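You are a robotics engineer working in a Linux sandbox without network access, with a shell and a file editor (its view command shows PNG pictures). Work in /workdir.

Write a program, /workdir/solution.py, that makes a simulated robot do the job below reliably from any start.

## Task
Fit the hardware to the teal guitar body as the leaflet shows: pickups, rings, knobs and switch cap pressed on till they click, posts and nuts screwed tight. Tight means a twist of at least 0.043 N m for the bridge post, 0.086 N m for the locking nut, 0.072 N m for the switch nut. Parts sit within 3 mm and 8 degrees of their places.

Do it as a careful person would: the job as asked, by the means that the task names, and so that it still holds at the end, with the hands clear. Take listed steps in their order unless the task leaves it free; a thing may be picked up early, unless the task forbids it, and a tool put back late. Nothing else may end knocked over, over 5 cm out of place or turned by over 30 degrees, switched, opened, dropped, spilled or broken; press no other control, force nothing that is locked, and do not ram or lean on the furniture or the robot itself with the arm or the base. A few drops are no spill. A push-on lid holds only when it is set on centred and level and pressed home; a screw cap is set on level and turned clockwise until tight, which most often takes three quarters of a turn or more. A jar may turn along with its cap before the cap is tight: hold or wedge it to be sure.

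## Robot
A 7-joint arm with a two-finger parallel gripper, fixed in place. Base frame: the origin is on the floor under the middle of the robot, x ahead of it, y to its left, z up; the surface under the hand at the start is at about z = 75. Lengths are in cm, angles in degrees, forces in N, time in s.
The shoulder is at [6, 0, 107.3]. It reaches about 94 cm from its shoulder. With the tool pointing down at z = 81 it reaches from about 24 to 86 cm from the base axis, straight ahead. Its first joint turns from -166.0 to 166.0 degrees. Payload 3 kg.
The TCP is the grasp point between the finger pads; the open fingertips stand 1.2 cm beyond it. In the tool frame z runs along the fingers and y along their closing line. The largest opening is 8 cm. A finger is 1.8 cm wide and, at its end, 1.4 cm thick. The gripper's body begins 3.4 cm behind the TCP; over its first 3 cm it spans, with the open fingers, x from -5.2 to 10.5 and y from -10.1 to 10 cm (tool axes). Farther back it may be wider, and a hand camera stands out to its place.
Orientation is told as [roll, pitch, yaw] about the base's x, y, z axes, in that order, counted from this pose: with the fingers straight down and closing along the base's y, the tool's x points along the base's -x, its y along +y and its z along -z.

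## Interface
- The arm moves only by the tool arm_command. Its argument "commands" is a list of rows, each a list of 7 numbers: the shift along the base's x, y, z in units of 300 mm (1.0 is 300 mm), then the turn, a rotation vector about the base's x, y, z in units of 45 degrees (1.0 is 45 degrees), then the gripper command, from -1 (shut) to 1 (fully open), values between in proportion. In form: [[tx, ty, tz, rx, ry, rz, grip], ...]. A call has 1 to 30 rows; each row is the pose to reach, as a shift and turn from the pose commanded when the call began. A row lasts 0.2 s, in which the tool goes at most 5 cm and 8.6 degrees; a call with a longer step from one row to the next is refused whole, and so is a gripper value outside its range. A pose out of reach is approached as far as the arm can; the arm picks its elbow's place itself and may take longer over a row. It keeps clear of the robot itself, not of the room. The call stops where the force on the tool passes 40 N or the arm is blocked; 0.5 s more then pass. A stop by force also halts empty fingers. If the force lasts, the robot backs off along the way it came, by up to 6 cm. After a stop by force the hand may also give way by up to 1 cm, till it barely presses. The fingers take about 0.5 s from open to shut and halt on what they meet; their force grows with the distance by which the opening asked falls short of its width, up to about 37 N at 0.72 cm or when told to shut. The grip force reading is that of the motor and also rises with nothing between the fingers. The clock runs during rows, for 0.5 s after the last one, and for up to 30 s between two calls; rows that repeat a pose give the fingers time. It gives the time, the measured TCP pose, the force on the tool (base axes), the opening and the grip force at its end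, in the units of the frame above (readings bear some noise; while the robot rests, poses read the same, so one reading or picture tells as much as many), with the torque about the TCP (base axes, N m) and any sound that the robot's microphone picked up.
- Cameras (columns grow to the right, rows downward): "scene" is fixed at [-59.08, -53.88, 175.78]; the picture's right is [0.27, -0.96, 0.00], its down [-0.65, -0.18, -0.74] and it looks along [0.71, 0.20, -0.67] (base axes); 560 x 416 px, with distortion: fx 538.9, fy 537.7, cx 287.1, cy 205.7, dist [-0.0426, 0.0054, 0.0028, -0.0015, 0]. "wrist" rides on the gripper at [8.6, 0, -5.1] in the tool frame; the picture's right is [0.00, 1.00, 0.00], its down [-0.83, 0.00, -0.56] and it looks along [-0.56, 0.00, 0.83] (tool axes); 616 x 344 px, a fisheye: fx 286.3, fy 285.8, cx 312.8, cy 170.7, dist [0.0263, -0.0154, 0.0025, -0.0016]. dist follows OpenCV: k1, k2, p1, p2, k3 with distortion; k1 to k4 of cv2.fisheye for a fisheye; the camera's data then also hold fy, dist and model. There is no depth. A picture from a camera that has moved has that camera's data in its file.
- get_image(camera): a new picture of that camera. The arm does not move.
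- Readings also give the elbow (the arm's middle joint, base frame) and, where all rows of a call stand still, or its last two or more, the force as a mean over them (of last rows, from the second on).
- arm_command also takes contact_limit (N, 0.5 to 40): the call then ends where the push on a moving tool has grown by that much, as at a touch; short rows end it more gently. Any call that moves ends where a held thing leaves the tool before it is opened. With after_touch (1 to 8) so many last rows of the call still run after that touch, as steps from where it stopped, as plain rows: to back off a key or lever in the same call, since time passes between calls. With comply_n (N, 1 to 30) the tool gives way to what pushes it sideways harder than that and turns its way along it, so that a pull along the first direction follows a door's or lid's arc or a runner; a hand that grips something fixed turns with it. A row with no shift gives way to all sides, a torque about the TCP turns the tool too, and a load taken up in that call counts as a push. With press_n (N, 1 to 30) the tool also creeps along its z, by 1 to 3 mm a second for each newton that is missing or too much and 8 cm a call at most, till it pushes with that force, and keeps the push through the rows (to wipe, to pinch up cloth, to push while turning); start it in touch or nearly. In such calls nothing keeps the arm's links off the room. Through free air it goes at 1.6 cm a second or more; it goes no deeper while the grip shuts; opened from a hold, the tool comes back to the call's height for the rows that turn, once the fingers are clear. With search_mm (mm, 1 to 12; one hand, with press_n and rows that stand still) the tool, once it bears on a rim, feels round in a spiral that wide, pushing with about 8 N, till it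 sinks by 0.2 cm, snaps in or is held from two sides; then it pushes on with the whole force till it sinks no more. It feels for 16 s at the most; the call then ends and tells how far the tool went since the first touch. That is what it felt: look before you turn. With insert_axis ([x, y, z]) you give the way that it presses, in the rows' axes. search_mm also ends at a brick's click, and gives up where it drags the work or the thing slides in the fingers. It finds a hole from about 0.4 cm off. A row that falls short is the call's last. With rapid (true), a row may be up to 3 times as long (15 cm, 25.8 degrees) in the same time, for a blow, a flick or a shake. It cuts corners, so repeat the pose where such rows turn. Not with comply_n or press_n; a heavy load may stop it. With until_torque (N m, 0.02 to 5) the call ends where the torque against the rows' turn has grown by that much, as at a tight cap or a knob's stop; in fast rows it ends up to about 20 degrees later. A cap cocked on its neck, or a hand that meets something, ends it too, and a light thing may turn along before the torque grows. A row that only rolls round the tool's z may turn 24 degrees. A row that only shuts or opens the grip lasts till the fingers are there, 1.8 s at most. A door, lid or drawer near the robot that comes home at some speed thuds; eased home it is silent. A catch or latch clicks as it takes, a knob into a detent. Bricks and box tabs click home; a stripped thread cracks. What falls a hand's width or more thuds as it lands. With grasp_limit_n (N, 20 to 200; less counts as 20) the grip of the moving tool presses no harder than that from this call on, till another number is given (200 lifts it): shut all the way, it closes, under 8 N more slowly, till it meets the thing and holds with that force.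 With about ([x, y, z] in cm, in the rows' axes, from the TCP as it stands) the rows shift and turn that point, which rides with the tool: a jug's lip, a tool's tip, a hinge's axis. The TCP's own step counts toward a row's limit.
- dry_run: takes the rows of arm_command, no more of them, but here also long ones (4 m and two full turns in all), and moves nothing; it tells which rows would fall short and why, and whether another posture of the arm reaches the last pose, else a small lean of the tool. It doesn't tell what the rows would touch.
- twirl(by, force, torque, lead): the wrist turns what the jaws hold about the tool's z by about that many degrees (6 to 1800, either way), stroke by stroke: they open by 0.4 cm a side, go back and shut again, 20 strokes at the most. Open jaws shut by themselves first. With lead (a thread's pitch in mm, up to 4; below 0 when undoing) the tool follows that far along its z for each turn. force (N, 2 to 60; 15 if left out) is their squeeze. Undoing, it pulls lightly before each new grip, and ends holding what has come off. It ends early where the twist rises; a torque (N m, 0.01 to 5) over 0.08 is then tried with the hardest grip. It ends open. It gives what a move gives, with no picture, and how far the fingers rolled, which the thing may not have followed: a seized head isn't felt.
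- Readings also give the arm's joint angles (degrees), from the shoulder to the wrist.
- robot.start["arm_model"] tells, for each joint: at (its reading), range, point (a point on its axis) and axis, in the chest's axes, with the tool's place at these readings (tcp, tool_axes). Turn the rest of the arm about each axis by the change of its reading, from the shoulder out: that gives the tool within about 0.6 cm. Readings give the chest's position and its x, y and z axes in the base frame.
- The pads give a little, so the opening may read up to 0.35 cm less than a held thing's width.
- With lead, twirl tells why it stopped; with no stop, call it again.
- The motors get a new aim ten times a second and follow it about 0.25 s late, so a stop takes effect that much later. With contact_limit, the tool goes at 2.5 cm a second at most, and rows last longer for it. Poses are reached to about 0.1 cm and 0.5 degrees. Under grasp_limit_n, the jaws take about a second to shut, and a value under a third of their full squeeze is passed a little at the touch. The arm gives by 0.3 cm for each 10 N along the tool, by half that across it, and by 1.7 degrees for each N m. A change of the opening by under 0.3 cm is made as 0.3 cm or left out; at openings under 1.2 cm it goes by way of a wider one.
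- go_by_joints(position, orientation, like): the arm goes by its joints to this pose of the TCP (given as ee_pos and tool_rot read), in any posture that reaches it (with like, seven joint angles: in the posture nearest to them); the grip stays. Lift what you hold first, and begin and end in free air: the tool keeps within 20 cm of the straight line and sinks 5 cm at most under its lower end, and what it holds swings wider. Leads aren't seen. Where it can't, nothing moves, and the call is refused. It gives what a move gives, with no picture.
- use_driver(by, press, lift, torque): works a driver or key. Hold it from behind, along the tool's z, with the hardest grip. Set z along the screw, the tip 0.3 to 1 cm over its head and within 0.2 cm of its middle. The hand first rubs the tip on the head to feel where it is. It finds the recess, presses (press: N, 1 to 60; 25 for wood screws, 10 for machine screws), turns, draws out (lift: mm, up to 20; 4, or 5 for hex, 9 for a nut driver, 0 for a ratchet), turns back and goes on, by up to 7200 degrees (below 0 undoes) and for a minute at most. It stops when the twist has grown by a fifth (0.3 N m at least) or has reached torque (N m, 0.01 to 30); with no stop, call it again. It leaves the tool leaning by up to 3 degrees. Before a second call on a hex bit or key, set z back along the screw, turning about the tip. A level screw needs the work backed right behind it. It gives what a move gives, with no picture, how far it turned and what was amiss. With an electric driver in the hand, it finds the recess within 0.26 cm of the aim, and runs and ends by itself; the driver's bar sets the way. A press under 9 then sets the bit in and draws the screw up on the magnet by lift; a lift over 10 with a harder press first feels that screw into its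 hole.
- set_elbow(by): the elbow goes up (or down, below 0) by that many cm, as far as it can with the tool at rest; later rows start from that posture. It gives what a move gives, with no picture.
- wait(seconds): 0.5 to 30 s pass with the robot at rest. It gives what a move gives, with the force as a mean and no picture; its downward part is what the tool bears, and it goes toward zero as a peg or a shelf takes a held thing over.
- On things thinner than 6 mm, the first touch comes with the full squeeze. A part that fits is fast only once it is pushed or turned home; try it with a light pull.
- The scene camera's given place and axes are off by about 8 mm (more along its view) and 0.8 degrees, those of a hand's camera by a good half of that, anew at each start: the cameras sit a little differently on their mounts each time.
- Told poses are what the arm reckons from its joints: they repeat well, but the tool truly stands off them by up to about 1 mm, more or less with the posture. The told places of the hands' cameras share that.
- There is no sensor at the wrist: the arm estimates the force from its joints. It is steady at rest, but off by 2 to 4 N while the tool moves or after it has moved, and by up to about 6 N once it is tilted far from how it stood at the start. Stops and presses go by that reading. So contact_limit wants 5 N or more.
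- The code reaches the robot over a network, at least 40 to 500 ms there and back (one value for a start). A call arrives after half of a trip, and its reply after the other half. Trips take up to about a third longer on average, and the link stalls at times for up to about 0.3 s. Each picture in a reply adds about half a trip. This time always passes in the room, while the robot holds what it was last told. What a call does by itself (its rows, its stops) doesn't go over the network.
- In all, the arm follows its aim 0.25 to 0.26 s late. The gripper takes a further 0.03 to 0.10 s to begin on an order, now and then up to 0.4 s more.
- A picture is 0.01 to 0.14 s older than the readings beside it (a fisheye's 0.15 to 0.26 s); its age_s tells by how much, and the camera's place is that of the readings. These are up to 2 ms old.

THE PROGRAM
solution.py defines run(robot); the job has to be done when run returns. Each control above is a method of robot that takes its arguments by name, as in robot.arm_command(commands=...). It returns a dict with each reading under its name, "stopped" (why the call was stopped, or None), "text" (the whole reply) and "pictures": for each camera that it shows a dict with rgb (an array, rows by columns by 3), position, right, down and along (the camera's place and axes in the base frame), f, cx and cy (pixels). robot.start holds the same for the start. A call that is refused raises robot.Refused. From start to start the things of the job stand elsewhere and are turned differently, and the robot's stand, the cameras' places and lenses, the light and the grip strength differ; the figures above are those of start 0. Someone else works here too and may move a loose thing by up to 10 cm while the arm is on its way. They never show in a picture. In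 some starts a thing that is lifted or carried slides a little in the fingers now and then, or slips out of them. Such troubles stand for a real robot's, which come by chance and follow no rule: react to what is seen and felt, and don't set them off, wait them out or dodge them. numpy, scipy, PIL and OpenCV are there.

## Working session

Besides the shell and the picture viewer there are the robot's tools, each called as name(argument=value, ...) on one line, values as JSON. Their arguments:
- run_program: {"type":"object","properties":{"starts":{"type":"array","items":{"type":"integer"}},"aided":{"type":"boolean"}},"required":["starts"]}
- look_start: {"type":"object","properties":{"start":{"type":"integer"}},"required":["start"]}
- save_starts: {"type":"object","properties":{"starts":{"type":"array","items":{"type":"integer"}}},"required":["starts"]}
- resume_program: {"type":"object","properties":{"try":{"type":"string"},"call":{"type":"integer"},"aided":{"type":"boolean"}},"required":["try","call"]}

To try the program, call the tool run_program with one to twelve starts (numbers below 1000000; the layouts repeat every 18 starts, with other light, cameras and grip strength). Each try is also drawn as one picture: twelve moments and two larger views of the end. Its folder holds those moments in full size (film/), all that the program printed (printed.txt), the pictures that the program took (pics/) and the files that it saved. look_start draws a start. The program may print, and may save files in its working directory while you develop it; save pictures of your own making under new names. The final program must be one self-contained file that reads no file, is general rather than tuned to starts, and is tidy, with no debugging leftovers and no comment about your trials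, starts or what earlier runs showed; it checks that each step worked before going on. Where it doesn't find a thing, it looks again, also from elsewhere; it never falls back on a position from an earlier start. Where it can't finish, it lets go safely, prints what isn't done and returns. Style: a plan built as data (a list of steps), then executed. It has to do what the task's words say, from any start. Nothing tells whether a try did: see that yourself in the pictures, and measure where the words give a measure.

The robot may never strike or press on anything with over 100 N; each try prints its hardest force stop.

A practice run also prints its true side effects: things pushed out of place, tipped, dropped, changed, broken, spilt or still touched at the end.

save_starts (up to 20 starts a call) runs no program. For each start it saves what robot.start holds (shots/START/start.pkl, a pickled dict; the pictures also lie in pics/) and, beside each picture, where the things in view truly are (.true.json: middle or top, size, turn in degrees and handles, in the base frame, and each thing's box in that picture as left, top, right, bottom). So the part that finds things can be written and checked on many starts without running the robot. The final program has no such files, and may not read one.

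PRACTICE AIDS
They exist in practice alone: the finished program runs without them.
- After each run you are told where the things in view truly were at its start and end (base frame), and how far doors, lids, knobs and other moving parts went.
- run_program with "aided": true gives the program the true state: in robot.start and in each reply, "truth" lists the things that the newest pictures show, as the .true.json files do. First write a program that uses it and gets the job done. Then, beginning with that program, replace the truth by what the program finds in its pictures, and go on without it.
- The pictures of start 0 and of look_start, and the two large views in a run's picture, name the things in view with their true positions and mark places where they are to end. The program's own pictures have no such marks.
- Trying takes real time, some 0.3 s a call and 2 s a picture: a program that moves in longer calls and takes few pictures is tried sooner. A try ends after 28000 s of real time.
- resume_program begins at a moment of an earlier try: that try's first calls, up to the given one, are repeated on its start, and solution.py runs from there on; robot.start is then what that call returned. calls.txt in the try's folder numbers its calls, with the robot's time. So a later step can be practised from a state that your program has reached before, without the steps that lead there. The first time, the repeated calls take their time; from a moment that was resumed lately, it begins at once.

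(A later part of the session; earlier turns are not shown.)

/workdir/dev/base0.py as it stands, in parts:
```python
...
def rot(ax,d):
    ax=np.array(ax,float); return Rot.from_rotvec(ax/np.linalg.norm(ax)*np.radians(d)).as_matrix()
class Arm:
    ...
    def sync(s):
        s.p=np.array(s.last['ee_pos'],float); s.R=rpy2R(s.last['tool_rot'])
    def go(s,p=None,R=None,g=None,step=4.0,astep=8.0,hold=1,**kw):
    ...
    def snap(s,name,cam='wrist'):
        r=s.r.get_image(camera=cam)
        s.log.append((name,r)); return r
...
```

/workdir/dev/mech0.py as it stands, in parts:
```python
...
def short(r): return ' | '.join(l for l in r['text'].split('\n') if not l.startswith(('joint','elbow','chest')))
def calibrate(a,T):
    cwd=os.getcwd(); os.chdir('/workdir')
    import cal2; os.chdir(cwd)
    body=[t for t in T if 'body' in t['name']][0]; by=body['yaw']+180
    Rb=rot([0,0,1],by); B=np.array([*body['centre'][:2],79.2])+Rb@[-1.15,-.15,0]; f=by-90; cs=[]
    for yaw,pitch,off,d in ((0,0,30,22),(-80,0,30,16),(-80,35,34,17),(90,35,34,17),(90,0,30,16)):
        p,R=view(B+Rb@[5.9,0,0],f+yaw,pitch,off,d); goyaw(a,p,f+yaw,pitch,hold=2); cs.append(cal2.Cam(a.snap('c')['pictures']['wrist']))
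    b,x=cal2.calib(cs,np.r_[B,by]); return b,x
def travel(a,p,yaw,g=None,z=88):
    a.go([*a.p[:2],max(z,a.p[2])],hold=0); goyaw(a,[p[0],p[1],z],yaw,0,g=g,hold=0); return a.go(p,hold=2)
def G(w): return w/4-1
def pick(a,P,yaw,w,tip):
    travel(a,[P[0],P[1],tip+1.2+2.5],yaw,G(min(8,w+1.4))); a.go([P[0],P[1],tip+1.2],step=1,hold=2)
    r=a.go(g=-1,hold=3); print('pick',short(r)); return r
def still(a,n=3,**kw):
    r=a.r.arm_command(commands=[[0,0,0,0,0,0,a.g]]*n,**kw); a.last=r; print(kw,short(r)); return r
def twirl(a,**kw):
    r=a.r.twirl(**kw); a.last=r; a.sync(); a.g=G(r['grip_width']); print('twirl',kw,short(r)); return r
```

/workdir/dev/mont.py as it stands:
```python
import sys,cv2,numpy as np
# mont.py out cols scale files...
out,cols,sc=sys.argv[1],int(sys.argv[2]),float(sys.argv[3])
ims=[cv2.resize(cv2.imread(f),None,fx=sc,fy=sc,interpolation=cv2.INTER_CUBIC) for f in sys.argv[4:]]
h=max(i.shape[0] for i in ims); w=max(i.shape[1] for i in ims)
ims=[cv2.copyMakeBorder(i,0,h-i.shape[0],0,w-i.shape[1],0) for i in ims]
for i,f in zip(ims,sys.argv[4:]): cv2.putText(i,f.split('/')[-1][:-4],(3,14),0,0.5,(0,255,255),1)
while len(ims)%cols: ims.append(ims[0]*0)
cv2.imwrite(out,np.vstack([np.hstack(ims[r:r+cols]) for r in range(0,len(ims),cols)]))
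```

run_program(starts=[5], aided=true)

```text
start 5: the program ran to its end; ended at 279 s after 44 calls; force stops 0; side effects: none; picture: runs/009_start5/film.png
truly, at the start (base frame, cm): teal guitar body middle [42.6, 12.5, 78.2], turned -90.0 degrees; tailpiece middle [31.2, -18.3, 76.7], turned -31.0 degrees; bridge middle [51.0, -21.8, 76.8], turned -90.0 degrees; switch plate middle [34.9, 50.3, 77.2], turned -89.0 degrees; bridge post middle [57.4, -15.6, 77.1], turned -113.0 degrees; bridge post middle [46.8, -28.3, 77.1], turned -157.0 degrees; locking nut middle [41.1, -28.7, 76.7], turned 101.0 degrees; locking nut middle [39.2, -11.5, 75.6], turned 56.0 degrees; chrome pickup middle [54.0, 40.0, 77.2], turned 125.0 degrees; black pickup middle [54.7, 53.4, 77.2], turned 103.0 degrees; pickup ring middle [44.5, 39.8, 76.5], turned -178.0 degrees; pickup ring middle [40.3, 53.5, 76.5], turned -10.0 degrees; switch nut middle [33.5, 40.8, 76.5], turned 151.0 degrees; switch cap middle [33.6, 55.3, 75.5], turned 89.0 degrees; control knob middle [53.6, -25.1, 76.8], turned 98.0 degrees; control knob middle [51.2, -17.8, 76.8], turned 50.0 degrees
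truly, at the end (base frame, cm): teal guitar body middle [42.5, 12.5, 78.2], turned -90.0 degrees; tailpiece middle [31.2, -18.3, 76.7], turned -31.0 degrees; bridge middle [51.0, -21.8, 76.8], turned -90.0 degrees; bridge post middle [46.2, 7.6, 80.3], turned -102.0 degrees; bridge post middle [38.8, 7.6, 80.3], turned -124.0 degrees; locking nut middle [41.1, -28.7, 76.7], turned 101.0 degrees; locking nut middle [39.2, -11.5, 75.6], turned 56.0 degrees; chrome pickup middle [54.0, 40.0, 77.2], turned 125.0 degrees; black pickup middle [54.7, 53.4, 77.2], turned 103.0 degrees; pickup ring middle [44.5, 39.8, 76.5], turned -178.0 degrees; pickup ring middle [40.3, 53.5, 76.5], turned -10.0 degrees; switch nut middle [33.5, 40.8, 76.5], turned 151.0 degrees; control knob middle [53.6, -25.1, 76.8], turned 98.0 degrees; control knob middle [51.2, -17.8, 76.8], turned 50.0 degrees; control knob middle [35.0, -30.1, 76.3], turned -71.0 degrees; leaflet middle [69.7, 13.4, 88.3], turned -91.0 degrees
7.72, 80.94] | tool_rot: [0.1, -0.2, 0.3] | ft_force: [-1.3, 2.2, -2.2] | mean force: [-1.03, 0.66, 5.15] | torque: [-0.23, -0.13, 0.31] | grip_width: 1.69 | grip_force: 26.9 | the tool went since the first touch: [0.0, -0.01, 0.0] | stopped in row 3: it sank and bears again, or is held from two sides; the commanded pose is now the measured one
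twirl {'by': 720, 'force': 15, 'torque': 0.06, 'lead': 1} t: 84.2 | ee_pos: [38.96, 7.7, 80.67] | tool_rot: [-0.4, -0.5, 0.0] | ft_force: [-0.3, 0.9, -1.1] | mean force: [-0.32, 0.92, -1.06] | torque: [0.0, -0.13, 0.11] | grip_width: 2.81 | grip_force: 0.0 | fingers rolled: 720.0 | strokes: 6
twirl {'by': 1080, 'force': 15, 'torque': 0.06, 'lead': 1} t: 138.7 | ee_pos: [38.96, 7.71, 80.5] | tool_rot: [-0.7, 0.5, 83.8] | ft_force: [-1.3, 0.7, -1.3] | mean force: [-1.28, 0.59, -1.45] | torque: [0.04, -0.15, 0.07] | grip_width: 2.77 | grip_force: 0.2 | fingers rolled: 673.0 | strokes: 7 | stopped: the twist at the wrist rose to the torque asked for
pick t: 147.6 | ee_pos: [57.37, -15.58, 77.6] | tool_rot: [0.1, 0.0, 0.1] | ft_force: [-1.0, 1.6, -0.8] | mean force: [-1.03, 1.63, -0.81] | torque: [-0.01, -0.22, 0.17] | grip_width: 1.69 | grip_force: 26.6
[46.31882929  7.77443298 79.77424484] t: 152.3 | ee_pos: [46.24, 7.81, 81.55] | tool_rot: [0.1, 0.0, 0.1] | ft_force: [-0.5, -2.1, 0.8] | mean force: [0.05, -1.51, 0.24] | torque: [0.12, -0.2, 0.37] | grip_width: 1.69 | grip_force: 27.0
{'press_n': 6, 'search_mm': 3} t: 158.4 | ee_pos: [46.27, 7.77, 80.94] | tool_rot: [0.1, -0.1, 0.4] | ft_force: [0.0, 1.1, 0.3] | mean force: [-0.14, 0.1, 5.83] | torque: [0.01, -0.02, 0.22] | grip_width: 1.68 | grip_force: 26.6 | the tool went since the first touch: [0.0, 0.0, 0.0] | stopped in row 3: it sank and bears again, or is held from two sides; the commanded pose is now the measured one
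twirl {'by': 720, 'force': 15, 'torque': 0.06, 'lead': 1} t: 214.4 | ee_pos: [46.2, 7.68, 80.91] | tool_rot: [0.2, -0.4, 1.0] | ft_force: [0.2, 1.0, -1.7] | mean force: [0.13, 1.01, -1.67] | torque: [-0.05, -0.04, 0.26] | grip_width: 2.81 | grip_force: 0.1 | fingers rolled: 720.0 | strokes: 8
twirl {'by': 1080, 'force': 15, 'torque': 0.06, 'lead': 1} t: 277.8 | ee_pos: [46.24, 7.64, 80.77] | tool_rot: [0.3, -0.6, 10.1] | ft_force: [-1.0, -0.9, -0.1] | mean force: [-1.05, -0.83, -0.1] | torque: [0.0, -0.16, 0.09] | grip_width: 2.81 | grip_force: 0.0 | fingers rolled: 707.0 | strokes: 9 | stopped: the twist at the wrist rose to the torque asked for
```

```bash
cd /workdir; head -4 runs/009_start5/printed.txt; python3 dev/mont.py pics/m.png 3 .9 $(ls runs/009_start5/pics/*wrist.png | tail -n 9 | sed -n '1p;2p;3p;4p;6p;9p')
```

```text
n 368 0.106 [42.607 11.563 79.224 90.179] [ 0.413  0.105  0.368 -0.521 -1.045  1.111]
pick t: 26.0 | ee_pos: [46.73, -28.33, 77.6] | tool_rot: [0.0, -0.1, 0.1] | ft_force: [-0.5, 1.0, -0.4] | mean force: [-0.48, 1.06, -0.38] | torque: [-0.06, -0.13, 0.32] | grip_width: 1.69 | grip_force: 26.9
[38.91886535  7.7513287  79.77424484] t: 31.3 | ee_pos: [38.9, 7.77, 81.62] | tool_rot: [0.0, -0.1, 0.1] | ft_force: [-1.2, 1.9, -2.1] | mean force: [-0.79, 1.97, -2.26] | torque: [-0.2, -0.17, 0.3] | grip_width: 1.69 | grip_force: 26.9
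stopped stopped in row 6: the force on the tool changed by as much as was asked; the commanded pose now lies on the row's line, as far along as the tool got
```

View /workdir/pics/m.png

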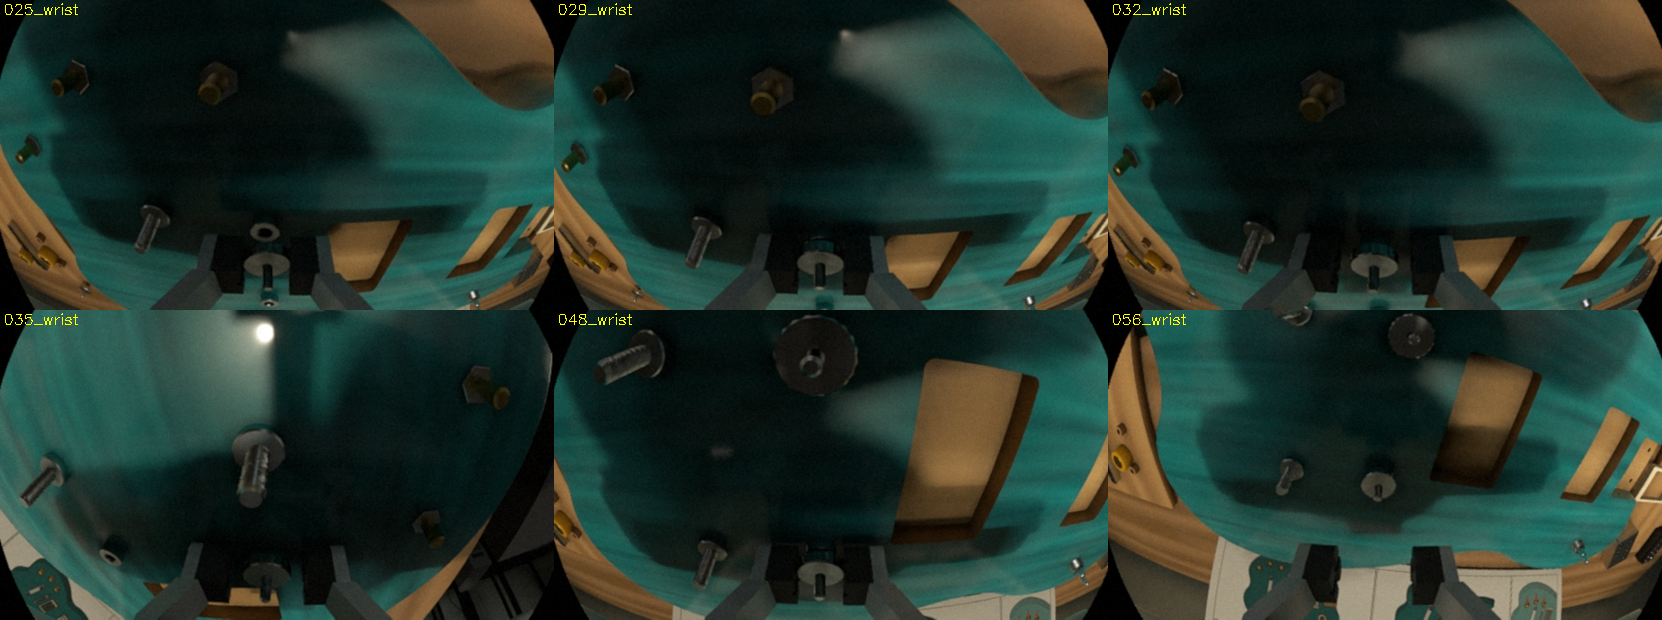

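```bash
cd /workdir
cat >> dev/mech0.py <<'EOF'
class Timed:
    def __init__(s,r): s._r=r; s.start=r.start; s.t=r.start['t']; s.log=[]
    def __getattr__(s,k):
        f=getattr(s._r,k)
        def g(**kw):
            t=time.time(); r=f(**kw); s.log.append((k,round(time.time()-t,1),round(r.get('t',s.t)-s.t,1))); s.t=r.get('t',s.t); return r
        return g
def spin(a,w,total,span=264,step=24,tq=.06):
    done=0; R1=a.R.copy()
    while done<total:
        n=int(min(span,total-done)/step+.999)
        r=a.r.arm_command(commands=[[0,0,0,0,0,-step*(i+1)/45,-1] for i in range(n)],until_torque=tq,grasp_limit_n=20); done+=n*step
        print('spin',done,short(r))
        if r['stopped']: a.last=r; a.sync(); return
        o=G(w+.6)
        r=a.r.arm_command(commands=[[0,0,0,0,0,0,o]]+[[0,0,0,0,0,step*(i+1)/45,o] for i in range(n)]+[[0,0,0,0,0,n*step/45,o],[0,0,0,0,0,n*step/45,-1]])
        print('back',short(r))
EOF
cat > dev/e7.py <<'EOF'
def run(robot):
    print('wall',time.time()%10000)
    robot=Timed(robot)
    a=Arm(robot); T=robot.start['truth']
    b,x=calibrate(a,T); Rb=rot([0,0,1],b[3])
    t=[t for t in T if t['name']=='bridge post' and t['tilt']==0][0]; P=t['centre']; print(t)
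    pick(a,P,0,1.8,t['foot_top_z'][0]+.3)
    S=b[:3]+Rb@[-3.8,3.7,.55]
    r=travel(a,S+[0,0,1.5+.3],170)
    r=still(a,press_n=6,search_mm=3); a.sync()
    spin(a,1.8,1056)
    twirl(a,by=900,force=15,torque=.06,lead=.5)
    a.go(a.p+[0,0,5]); r=a.snap('x'); print([t for t in r['truth'] if t['name']=='bridge post'])
    print(robot.log); print('wall',time.time()%10000)
EOF
cat dev/base0.py dev/mech0.py dev/e7.py > solution.py
```

```text
(no output)
```

run_program(starts=[3,8,15], aided=true)

```text
start 3: the program ran to its end; ended at 112 s after 25 calls; force stops 0; side effects: none; picture: runs/010_start3/film.png
truly, at the start (base frame, cm): teal guitar body middle [57.6, 12.5, 78.2], turned -90.0 degrees; tailpiece middle [66.0, -26.4, 76.7], turned -90.0 degrees; bridge middle [51.4, -31.0, 75.6], turned -24.0 degrees; switch plate middle [47.8, 48.8, 77.2], turned -81.0 degrees; bridge post middle [69.4, -20.2, 77.1], turned -133.0 degrees; bridge post middle [46.7, -13.5, 77.1], turned 168.0 degrees; locking nut middle [59.6, -23.2, 76.7], turned 89.0 degrees; locking nut middle [44.7, -17.1, 76.7], turned 14.0 degrees; chrome pickup middle [68.9, 42.7, 77.2], turned -108.0 degrees; black pickup middle [67.6, 54.5, 77.2], turned 154.0 degrees; pickup ring middle [57.2, 41.6, 76.5], turned -81.0 degrees; pickup ring middle [53.4, 51.3, 76.5], turned 159.0 degrees; switch nut middle [45.4, 51.0, 76.5], turned -107.0 degrees; switch cap middle [61.1, 55.9, 75.5], turned 78.0 degrees; control knob middle [71.9, -30.3, 76.3], turned 159.0 degrees; control knob middle [53.9, -14.8, 76.8], turned -145.0 degrees
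truly, at the end (base frame, cm): teal guitar body middle [57.4, 12.4, 78.2], turned -90.0 degrees; tailpiece middle [66.0, -26.4, 76.7], turned -90.0 degrees; bridge middle [51.4, -31.0, 75.6], turned -24.0 degrees; switch plate middle [47.8, 48.8, 77.2], turned -81.0 degrees; bridge post middle [53.8, 7.5, 80.4], turned -180.0 degrees; bridge post middle [46.7, -13.5, 77.1], turned 168.0 degrees; locking nut middle [44.7, -17.1, 76.7], turned 14.0 degrees; chrome pickup middle [68.9, 42.7, 77.2], turned -108.0 degrees; black pickup middle [67.6, 54.5, 77.2], turned 154.0 degrees; pickup ring middle [57.2, 41.6, 76.5], turned -81.0 degrees; pickup ring middle [53.4, 51.3, 76.5], turned 159.0 degrees; switch nut middle [45.4, 51.0, 76.5], turned -107.0 degrees; switch cap middle [61.1, 55.9, 75.5], turned 78.0 degrees; control knob middle [71.9, -30.3, 76.3], turned 159.0 degrees; control knob middle [53.9, -14.8, 76.8], turned -145.0 degrees; leaflet middle [84.9, 9.1, 88.3], turned -91.0 degrees
wall 4260.873049497604
n 377 0.132 [57.484 11.341 79.229 90.027] [ 0.187 -0.472 -0.351  0.741  0.524  0.725]
{'name': 'bridge post', 'centre': [69.4, -20.2, 77.1], 'size': [1.8, 1.8, 2.0], 'yaw': -133.0, 'tilt': 0, 'foot_top_z': [76.1, 78.2]}
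pick t: 33.5 | ee_pos: [69.39, -20.2, 77.62] | tool_rot: [0.0, 0.1, 0.2] | ft_force: [0.3, -0.2, 1.6] | mean force: [0.29, -0.25, 1.64] | torque: [-0.01, -0.05, 0.02] | grip_width: 1.67 | grip_force: 25.1
{'press_n': 6, 'search_mm': 3} t: 49.8 | ee_pos: [53.62, 7.57, 81.01] | tool_rot: [0.0, 0.3, 170.3] | ft_force: [-1.0, -0.8, 0.6] | mean force: [0.88, 0.3, 5.63] | torque: [-0.01, -0.02, -0.13] | grip_width: 1.69 | grip_force: 24.8 | the tool went since the first touch: [-0.05, -0.04, -0.01] | stopped in row 3: it sank and bears again, or is held from two sides; the commanded pose is now the measured one
spin 264 t: 51.4 | ee_pos: [53.74, 7.69, 81.02] | tool_rot: [-0.2, 0.2, 121.4] | ft_force: [-1.2, 1.1, 1.4] | torque: [-0.07, -0.11, 0.01] | grip_width: 1.69 | grip_force: 24.6 | stopped in row 4: the torque grew by the amount asked; the commanded pose is now the measured one
twirl {'by': 900, 'force': 15, 'torque': 0.06, 'lead': 0.5} t: 109.2 | ee_pos: [53.77, 7.55, 80.95] | tool_rot: [-0.3, -0.6, -58.2] | ft_force: [0.7, -0.4, -0.7] | mean force: [0.77, -0.37, -0.71] | torque: [-0.1, -0.11, 0.1] | grip_width: 2.72 | grip_force: 0.1 | fingers rolled: 900.0 | strokes: 8
[{'name': 'bridge post', 'centre': [53.8, 7.5, 80.4], 'size': [1.8, 1.8, 2.0], 'yaw': -180.0, 'tilt': 0, 'foot_top_z': [79.4, 81.4]}, {'name': 'bridge post', 'centre': [46.7, -13.5, 77.1], 'size': [1.8, 1.8, 2.0], 'yaw': 168.0, 'tilt': 0, 'foot_top_z': [76.1, 78.2]}]
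[('arm_command', 1.6, 3.3), ('get_image', 1.2, 0.0), ('arm_command', 2.8, 4.3), ('get_image', 1.5, 0.0), ('arm_command', 1.5, 3.1), ('get_image', 2.3, 0.0), ('arm_command', 2.1, 4.5), ('arm_command', 2.4, 3.5), ('get_image', 1.1, 0.0), ('arm_command', 1.5, 3.1), ('get_image', 2.3, 0.0), ('arm_command', 1.1, 2.3), ('arm_command', 2.3, 3.5), ('arm_command', 1.4, 1.8), ('arm_command', 1.1, 2.0), ('arm_command', 2.3, 2.1), ('arm_command', 2.5, 1.7), ('arm_command', 2.8, 3.4), ('arm_command', 3.3, 3.2), ('arm_command', 1.9, 1.8), ('arm_command', 9.6, 6.2), ('arm_command', 2.8, 1.6), ('twirl', 66.1, 57.8), ('arm_command', 1.7, 1.6), ('get_image', 1.3, 0.0)]
wall 4382.095988750458

start 8: the program ran to its end; ended at 121 s after 25 calls; force stops 0; side effects: none; picture: runs/010_start8/film.png
truly, at the start (base frame, cm): teal guitar body middle [42.6, -2.5, 78.2], turned -90.0 degrees; tailpiece middle [57.8, -45.2, 75.5], turned 111.0 degrees; bridge middle [34.8, -36.8, 76.8], turned -112.0 degrees; switch plate middle [31.7, 35.3, 77.2], turned -79.0 degrees; bridge post middle [44.3, -32.1, 77.1], turned 155.0 degrees; bridge post middle [40.1, -28.3, 77.1], turned -20.0 degrees; locking nut middle [32.3, -45.5, 75.6], turned 66.0 degrees; locking nut middle [45.9, -26.4, 75.8], turned -178.0 degrees; chrome pickup middle [56.2, 31.1, 77.1], turned 163.0 degrees; black pickup middle [49.1, 38.5, 77.2], turned -79.0 degrees; pickup ring middle [41.3, 28.4, 76.5], turned -79.0 degrees; pickup ring middle [39.7, 36.6, 76.5], turned -79.0 degrees; switch nut middle [28.9, 31.7, 76.5], turned -112.0 degrees; switch cap middle [48.1, 29.4, 76.7], turned 16.0 degrees; control knob middle [44.8, -44.0, 76.8], turned 56.0 degrees; control knob middle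 [49.2, -33.0, 76.8], turned 171.0 degrees
truly, at the end (base frame, cm): teal guitar body middle [42.4, -2.3, 78.2], turned -90.0 degrees; tailpiece middle [57.8, -45.2, 75.5], turned 111.0 degrees; bridge middle [34.8, -36.8, 76.8], turned -112.0 degrees; switch plate middle [31.7, 35.3, 77.2], turned -79.0 degrees; bridge post middle [38.7, -7.2, 80.4], turned 118.0 degrees; bridge post middle [40.1, -28.3, 77.1], turned -20.0 degrees; locking nut middle [32.3, -45.5, 75.6], turned 66.0 degrees; locking nut middle [45.9, -26.4, 75.8], turned -178.0 degrees; chrome pickup middle [56.2, 31.1, 77.1], turned 163.0 degrees; black pickup middle [49.1, 38.5, 77.2], turned -79.0 degrees; pickup ring middle [41.3, 28.4, 76.5], turned -79.0 degrees; pickup ring middle [39.7, 36.6, 76.5], turned -79.0 degrees; switch nut middle [28.9, 31.7, 76.5], turned -112.0 degrees; switch cap middle [48.1, 29.4, 76.7], turned 16.0 degrees; control knob middle [44.8, -44.0, 76.8], turned 56.0 degrees; control knob middle [49.2, -33.0, 76.8], turned 171.0 degrees
wall 4260.366414785385
n 374 0.127 [42.464 -3.488 79.252 89.495] [ 0.109 -0.048 -0.382  0.55  -1.278 -1.169]
{'name': 'bridge post', 'centre': [44.3, -32.1, 77.1], 'size': [1.8, 1.8, 2.0], 'yaw': 155.0, 'tilt': 0, 'foot_top_z': [76.1, 78.2]}
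pick t: 28.9 | ee_pos: [44.26, -32.09, 77.61] | tool_rot: [0.1, -0.1, 0.2] | ft_force: [-0.9, 0.3, -1.2] | mean force: [-1.03, 0.21, -1.27] | torque: [-0.19, -0.06, -0.08] | grip_width: 1.67 | grip_force: 33.3
{'press_n': 6, 'search_mm': 3} t: 51.9 | ee_pos: [38.87, -7.17, 80.91] | tool_rot: [0.0, -0.2, 169.9] | ft_force: [-4.3, 1.5, 3.8] | mean force: [-0.77, 0.98, 6.42] | torque: [-0.02, -0.04, -0.11] | grip_width: 1.67 | grip_force: 33.2 | the tool went since the first touch: [0.08, 0.11, -0.22] | stopped in row 3: it sank and bears again, or is held from two sides; the commanded pose is now the measured one
spin 264 t: 53.2 | ee_pos: [38.86, -7.21, 80.9] | tool_rot: [-0.1, -0.2, 148.7] | ft_force: [-0.4, 1.5, -1.7] | torque: [-0.15, -0.08, -0.08] | grip_width: 1.69 | grip_force: 20.6 | stopped in row 3: the torque grew by the amount asked; the commanded pose is now the measured one
twirl {'by': 900, 'force': 15, 'torque': 0.06, 'lead': 0.5} t: 118.8 | ee_pos: [38.78, -7.2, 80.73] | tool_rot: [-0.2, -0.1, -32.0] | ft_force: [-0.5, 1.4, -1.0] | mean force: [-0.56, 1.43, -0.94] | torque: [-0.27, -0.08, 0.04] | grip_width: 2.81 | grip_force: 0.1 | fingers rolled: 900.0 | strokes: 10
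[{'name': 'bridge post', 'centre': [38.7, -7.2, 80.4], 'size': [1.8, 1.8, 2.0], 'yaw': 118.0, 'tilt': 0, 'foot_top_z': [79.4, 81.4]}, {'name': 'bridge post', 'centre': [40.1, -28.3, 77.1], 'size': [1.8, 1.8, 2.0], 'yaw': -20.0, 'tilt': 0, 'foot_top_z': [76.1, 78.2]}]
[('arm_command', 1.2, 2.5), ('get_image', 1.1, 0.0), ('arm_command', 2.3, 3.8), ('get_image', 1.4, 0.0), ('arm_command', 1.3, 2.5), ('get_image', 1.3, 0.0), ('arm_command', 2.2, 3.9), ('arm_command', 2.5, 3.4), ('get_image', 1.1, 0.0), ('arm_command', 1.6, 2.7), ('get_image', 1.9, 0.0), ('arm_command', 1.1, 1.8), ('arm_command', 1.5, 3.1), ('arm_command', 0.9, 1.6), ('arm_command', 1.5, 1.8), ('arm_command', 1.6, 1.8), ('arm_command', 1.0, 1.4), ('arm_command', 2.0, 3.1), ('arm_command', 3.2, 3.0), ('arm_command', 1.6, 1.6), ('arm_command', 21.0, 13.9), ('arm_command', 2.4, 1.3), ('twirl', 82.9, 65.6), ('arm_command', 1.3, 1.4), ('get_image', 1.2, 0.0)]
wall 4402.277439117432

start 15: the program ran to its end; ended at 92 s after 25 calls; force stops 0; side effects: none; picture: runs/010_start15/film.png
truly, at the start (base frame, cm): teal guitar body middle [47.6, 12.5, 78.2], turned -90.0 degrees; tailpiece middle [55.3, -29.4, 76.7], turned -107.0 degrees; bridge middle [45.5, -12.8, 76.8], turned -95.0 degrees; switch plate middle [40.1, 48.9, 77.2], turned -92.0 degrees; bridge post middle [56.8, -24.5, 77.1], turned 170.0 degrees; bridge post middle [56.3, -12.1, 75.7], turned -3.0 degrees; locking nut middle [63.2, -12.8, 75.6], turned -117.0 degrees; locking nut middle [46.2, -24.7, 76.7], turned 98.0 degrees; chrome pickup middle [58.2, 38.8, 77.2], turned -82.0 degrees; black pickup middle [63.3, 49.4, 77.1], turned 94.0 degrees; pickup ring middle [48.0, 40.0, 76.5], turned -92.0 degrees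; pickup ring middle [38.3, 48.0, 76.5], turned -93.0 degrees; switch nut middle [36.6, 53.4, 75.9], turned -17.0 degrees; switch cap middle [41.2, 36.8, 76.7], turned -1.0 degrees; control knob middle [37.0, -19.6, 76.8], turned -70.0 degrees; control knob middle [42.4, -29.4, 76.3], turned -152.0 degrees
truly, at the end (base frame, cm): teal guitar body middle [47.5, 12.5, 78.2], turned -90.0 degrees; tailpiece middle [55.3, -29.4, 76.7], turned -107.0 degrees; bridge middle [45.5, -12.8, 76.8], turned -95.0 degrees; bridge post middle [43.8, 7.6, 80.4], turned 156.0 degrees; bridge post middle [56.3, -12.1, 75.7], turned -3.0 degrees; locking nut middle [63.2, -12.8, 75.6], turned -117.0 degrees; locking nut middle [46.2, -24.7, 76.7], turned 98.0 degrees; chrome pickup middle [58.2, 38.8, 77.2], turned -82.0 degrees; black pickup middle [63.3, 49.4, 77.1], turned 94.0 degrees; pickup ring middle [48.0, 40.0, 76.5], turned -92.0 degrees; pickup ring middle [38.3, 48.0, 76.5], turned -93.0 degrees; control knob middle [37.0, -19.6, 76.8], turned -70.0 degrees; control knob middle [42.4, -29.4, 76.3], turned -152.0 degrees; control knob middle [37.5, -15.0, 76.8], turned 147.0 degrees; leaflet middle [74.4, 12.2, 88.3], turned -92.0 degrees; hardware rack middle [48.2, -21.3, 76.0], turned -101.0 degrees
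wall 4262.805668830872
n 368 0.122 [47.632 11.487 79.249 90.347] [-0.176  0.696 -0.275 -0.098 -0.387  0.332]
{'name': 'bridge post', 'centre': [56.8, -24.5, 77.1], 'size': [1.8, 1.8, 2.0], 'yaw': 170.0, 'tilt': 0, 'foot_top_z': [76.1, 78.2]}
pick t: 26.5 | ee_pos: [56.76, -24.51, 77.58] | tool_rot: [0.0, -0.2, 0.0] | ft_force: [0.8, -0.3, 1.4] | mean force: [0.5, -0.36, 1.48] | torque: [-0.05, -0.12, 0.07] | grip_width: 1.66 | grip_force: 32.9
{'press_n': 6, 'search_mm': 3} t: 40.3 | ee_pos: [43.88, 7.59, 80.99] | tool_rot: [-0.1, 0.1, 170.4] | ft_force: [-0.5, 0.3, 2.5] | mean force: [-1.06, 0.89, 7.23] | torque: [-0.18, -0.23, 0.01] | grip_width: 1.66 | grip_force: 32.9 | the tool went since the first touch: [0.0, -0.03, 0.0] | stopped in row 3: it sank and bears again, or is held from two sides; the commanded pose is now the measured one
spin 264 t: 41.2 | ee_pos: [43.88, 7.59, 80.99] | tool_rot: [-0.1, 0.1, 166.0] | ft_force: [0.1, -0.7, 3.0] | torque: [0.0, -0.19, 0.01] | grip_width: 1.7 | grip_force: 20.3 | stopped in row 2: the torque grew by the amount asked; the commanded pose is now the measured one
twirl {'by': 900, 'force': 15, 'torque': 0.06, 'lead': 0.5} t: 90.8 | ee_pos: [43.94, 7.57, 80.87] | tool_rot: [-0.4, 0.1, -14.5] | ft_force: [0.3, 0.0, 0.9] | mean force: [0.03, -0.1, 1.04] | torque: [-0.08, -0.16, -0.02] | grip_width: 2.81 | grip_force: 0.1 | fingers rolled: 900.0 | strokes: 6
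[{'name': 'bridge post', 'centre': [43.8, 7.6, 80.4], 'size': [1.8, 1.8, 2.0], 'yaw': 156.0, 'tilt': 0, 'foot_top_z': [79.4, 81.4]}, {'name': 'bridge post', 'centre': [56.3, -12.1, 75.7], 'size': [1.8, 1.8, 2.0], 'yaw': -3.0, 'tilt': 125, 'foot_top_z': [74.3, 77.1]}]
[('arm_command', 1.8, 2.9), ('get_image', 1.1, 0.0), ('arm_command', 1.6, 3.4), ('get_image', 1.4, 0.0), ('arm_command', 1.1, 2.3), ('get_image', 1.4, 0.0), ('arm_command', 2.2, 3.4), ('arm_command', 2.0, 3.2), ('get_image', 1.0, 0.0), ('arm_command', 1.7, 2.3), ('get_image', 1.5, 0.0), ('arm_command', 0.8, 1.3), ('arm_command', 1.8, 3.0), ('arm_command', 1.1, 1.5), ('arm_command', 1.7, 1.6), ('arm_command', 1.1, 1.6), ('arm_command', 0.9, 1.3), ('arm_command', 2.1, 2.8), ('arm_command', 2.6, 2.8), ('arm_command', 1.6, 1.5), ('arm_command', 9.2, 5.4), ('arm_command', 2.1, 0.9), ('twirl', 56.9, 49.6), ('arm_command', 1.1, 1.3), ('get_image', 1.0, 0.0)]
wall 4364.404620170593
```

```bash
cd /workdir; grep wall runs/010*/printed.txt
```

```text
runs/010_start15/printed.txt:wall 4262.805668830872
runs/010_start15/printed.txt:wall 4364.404620170593
runs/010_start3/printed.txt:wall 4260.873049497604
runs/010_start3/printed.txt:wall 4382.095988750458
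runs/010_start8/printed.txt:wall 4260.366414785385
runs/010_start8/printed.txt:wall 4402.277439117432
```

```bash
cd /workdir
cat >> dev/mech0.py <<'EOF'
def short(r): return ' | '.join(l.replace('the commanded pose','cp') for l in r['text'].split('\n') if not l.startswith(('joint','elbow','chest','ft_force','torque','grip_force')))
def tr(a,name,near=None):
    r=a.snap('x'); print('  TRUE',[(t['centre'],t['yaw'],t['tilt'],t['foot_top_z']) for t in r['truth'] if name in t['name'] and (near is None or np.linalg.norm(np.array(t['centre'][:2])-near[:2])<3)])
def down(a,dz,**kw):
    r=a.go(a.p-[0,0,dz],step=.2,contact_limit=5,hold=0); print('down',short(r)); return r
EOF
cat > dev/e8.py <<'EOF'
def run(robot):
    a=Arm(robot); T=robot.start['truth']
    b,x=calibrate(a,T); Rb=rot([0,0,1],b[3])
    key={42.05:5,42.41:16,37.25:8,36.92:4,30.84:9,43.64:3}[robot.start['ee_pos'][0]]
    def N(n): return [t for t in T if t['name']==n]
    def W(x,y,z): return b[:3]+Rb@[x,y,z]
    def gy(t,ref): return (t['yaw']+90-ref+90)%180-90+ref
    def strip(seq,lead):
        for q in seq:
            r=twirl(a,by=120,force=15,torque=q,lead=lead)
            if 'crack' in r['text']: break
    def out(w,name,S):
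        a.go(g=G(w+.6),hold=2); a.go(a.p+[0,0,8]); tr(a,name,S)
    if key==5:
        t=N('tailpiece')[0]; pick(a,t['centre'],gy(t,30),1.8,76.1+.2)
        S=W(-8.6,0,2.2); travel(a,S+[0,0,1.4+.3],0); down(a,2.4); still(a,press_n=5,search_mm=3); a.sync(); out(1.8,'tailp',S)
        t=N('locking nut')[0]; pick(a,t['centre'],0,1.6,t['foot_top_z'][0]+.3)
        S=W(-8.6,4.1,2.2); travel(a,S+[0,0,1.5+.3],45); down(a,1.5); still(a,press_n=5,search_mm=3); a.sync()
        for i in range(3):
            if twirl(a,by=900,force=15,torque=.06,lead=.7)['stopped']: break
        strip((.1,.13,.17,.22,.3,.4),.7); out(1.6,'lock',S)
    if key==16:
        for nm,cx in (('chrome pickup',10.8),('black pickup',1)):
            t=N(nm)[0]; pick(a,t['centre'],gy(t,30),3.8,78.3-.7)
            S=W(cx,0,0); travel(a,S+[0,0,2.7+.3],0); down(a,1.7)
            for f in (5,10,15,20,28): still(a,press_n=f)
            a.sync(); out(3.8,nm,S)
        for t,cx in zip(N('pickup ring'),(10.8,1)):
            pick(a,t['centre'],gy(t,30),4.6,76.1+.15)
            S=W(cx,0,0); travel(a,S+[0,0,1.35+1.6],0); down(a,1.8); still(a,press_n=5,search_mm=3)
            for f in (10,15,20,28): still(a,press_n=f)
            a.sync(); out(4.6,'ring',S)
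    if key in (8,4):
        t=N('switch plate')[0]; pick(a,t['centre'],0,3.4,77.1-.15)
        S=W(15,-8.4,0); travel(a,S+[0,0,1.05+2.6],0); down(a,2.7); out(3.4,'plate',S)
        t=N('switch nut')[0]; pick(a,t['centre'],30,1.8,t['foot_top_z'][0]+.15)
        travel(a,S+[0,0,1.35+2.6],45); down(a,2.7); still(a,press_n=5,search_mm=3); a.sync()
        for i in range(3):
            if twirl(a,by=900,force=15,torque=.06,lead=.7)['stopped']: break
        strip((.1,.13,.17,.22,.3,.4),.7); out(1.8,'switch nut',S)
    if key==9:
        t=N('bridge post')[0]; pick(a,t['centre'],0,1.8,t['foot_top_z'][0]+.3)
        S=W(-3.8,3.7,.55); travel(a,S+[0,0,1.5+.3],45); down(a,1.); still(a,press_n=5,search_mm=3); a.sync()
        twirl(a,by=1800,force=15,torque=.05,lead=.5)
        strip((.06,.08,.1,.13,.17,.22,.3),.5); out(1.8,'post',S)
    if key==3:
        t=[t for t in N('control knob') if t['tilt']==0][0]; pick(a,t['centre'],0,2.5,76.1+.4)
        S=W(-5,9.8,1.15); travel(a,S+[0,0,1.6+.3],0); down(a,1.5); still(a,press_n=5,search_mm=3)
        for f in (10,15,20,28): still(a,press_n=f)
        a.sync(); out(2.5,'knob',S)
        for t,s in zip(N('bridge post'),(3.7,-3.7)):
            pick(a,t['centre'],0,1.8,t['foot_top_z'][0]+.3)
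            S=W(-3.8,s+.2,.55); travel(a,S+[0,0,1.5+.3],45); down(a,1.); still(a,press_n=5,search_mm=4); a.sync()
            twirl(a,by=360,force=15,torque=.05,lead=.5); out(1.8,'post',S)
EOF
cat dev/base0.py dev/mech0.py dev/e8.py > solution.py
```

```text
(no output)
```

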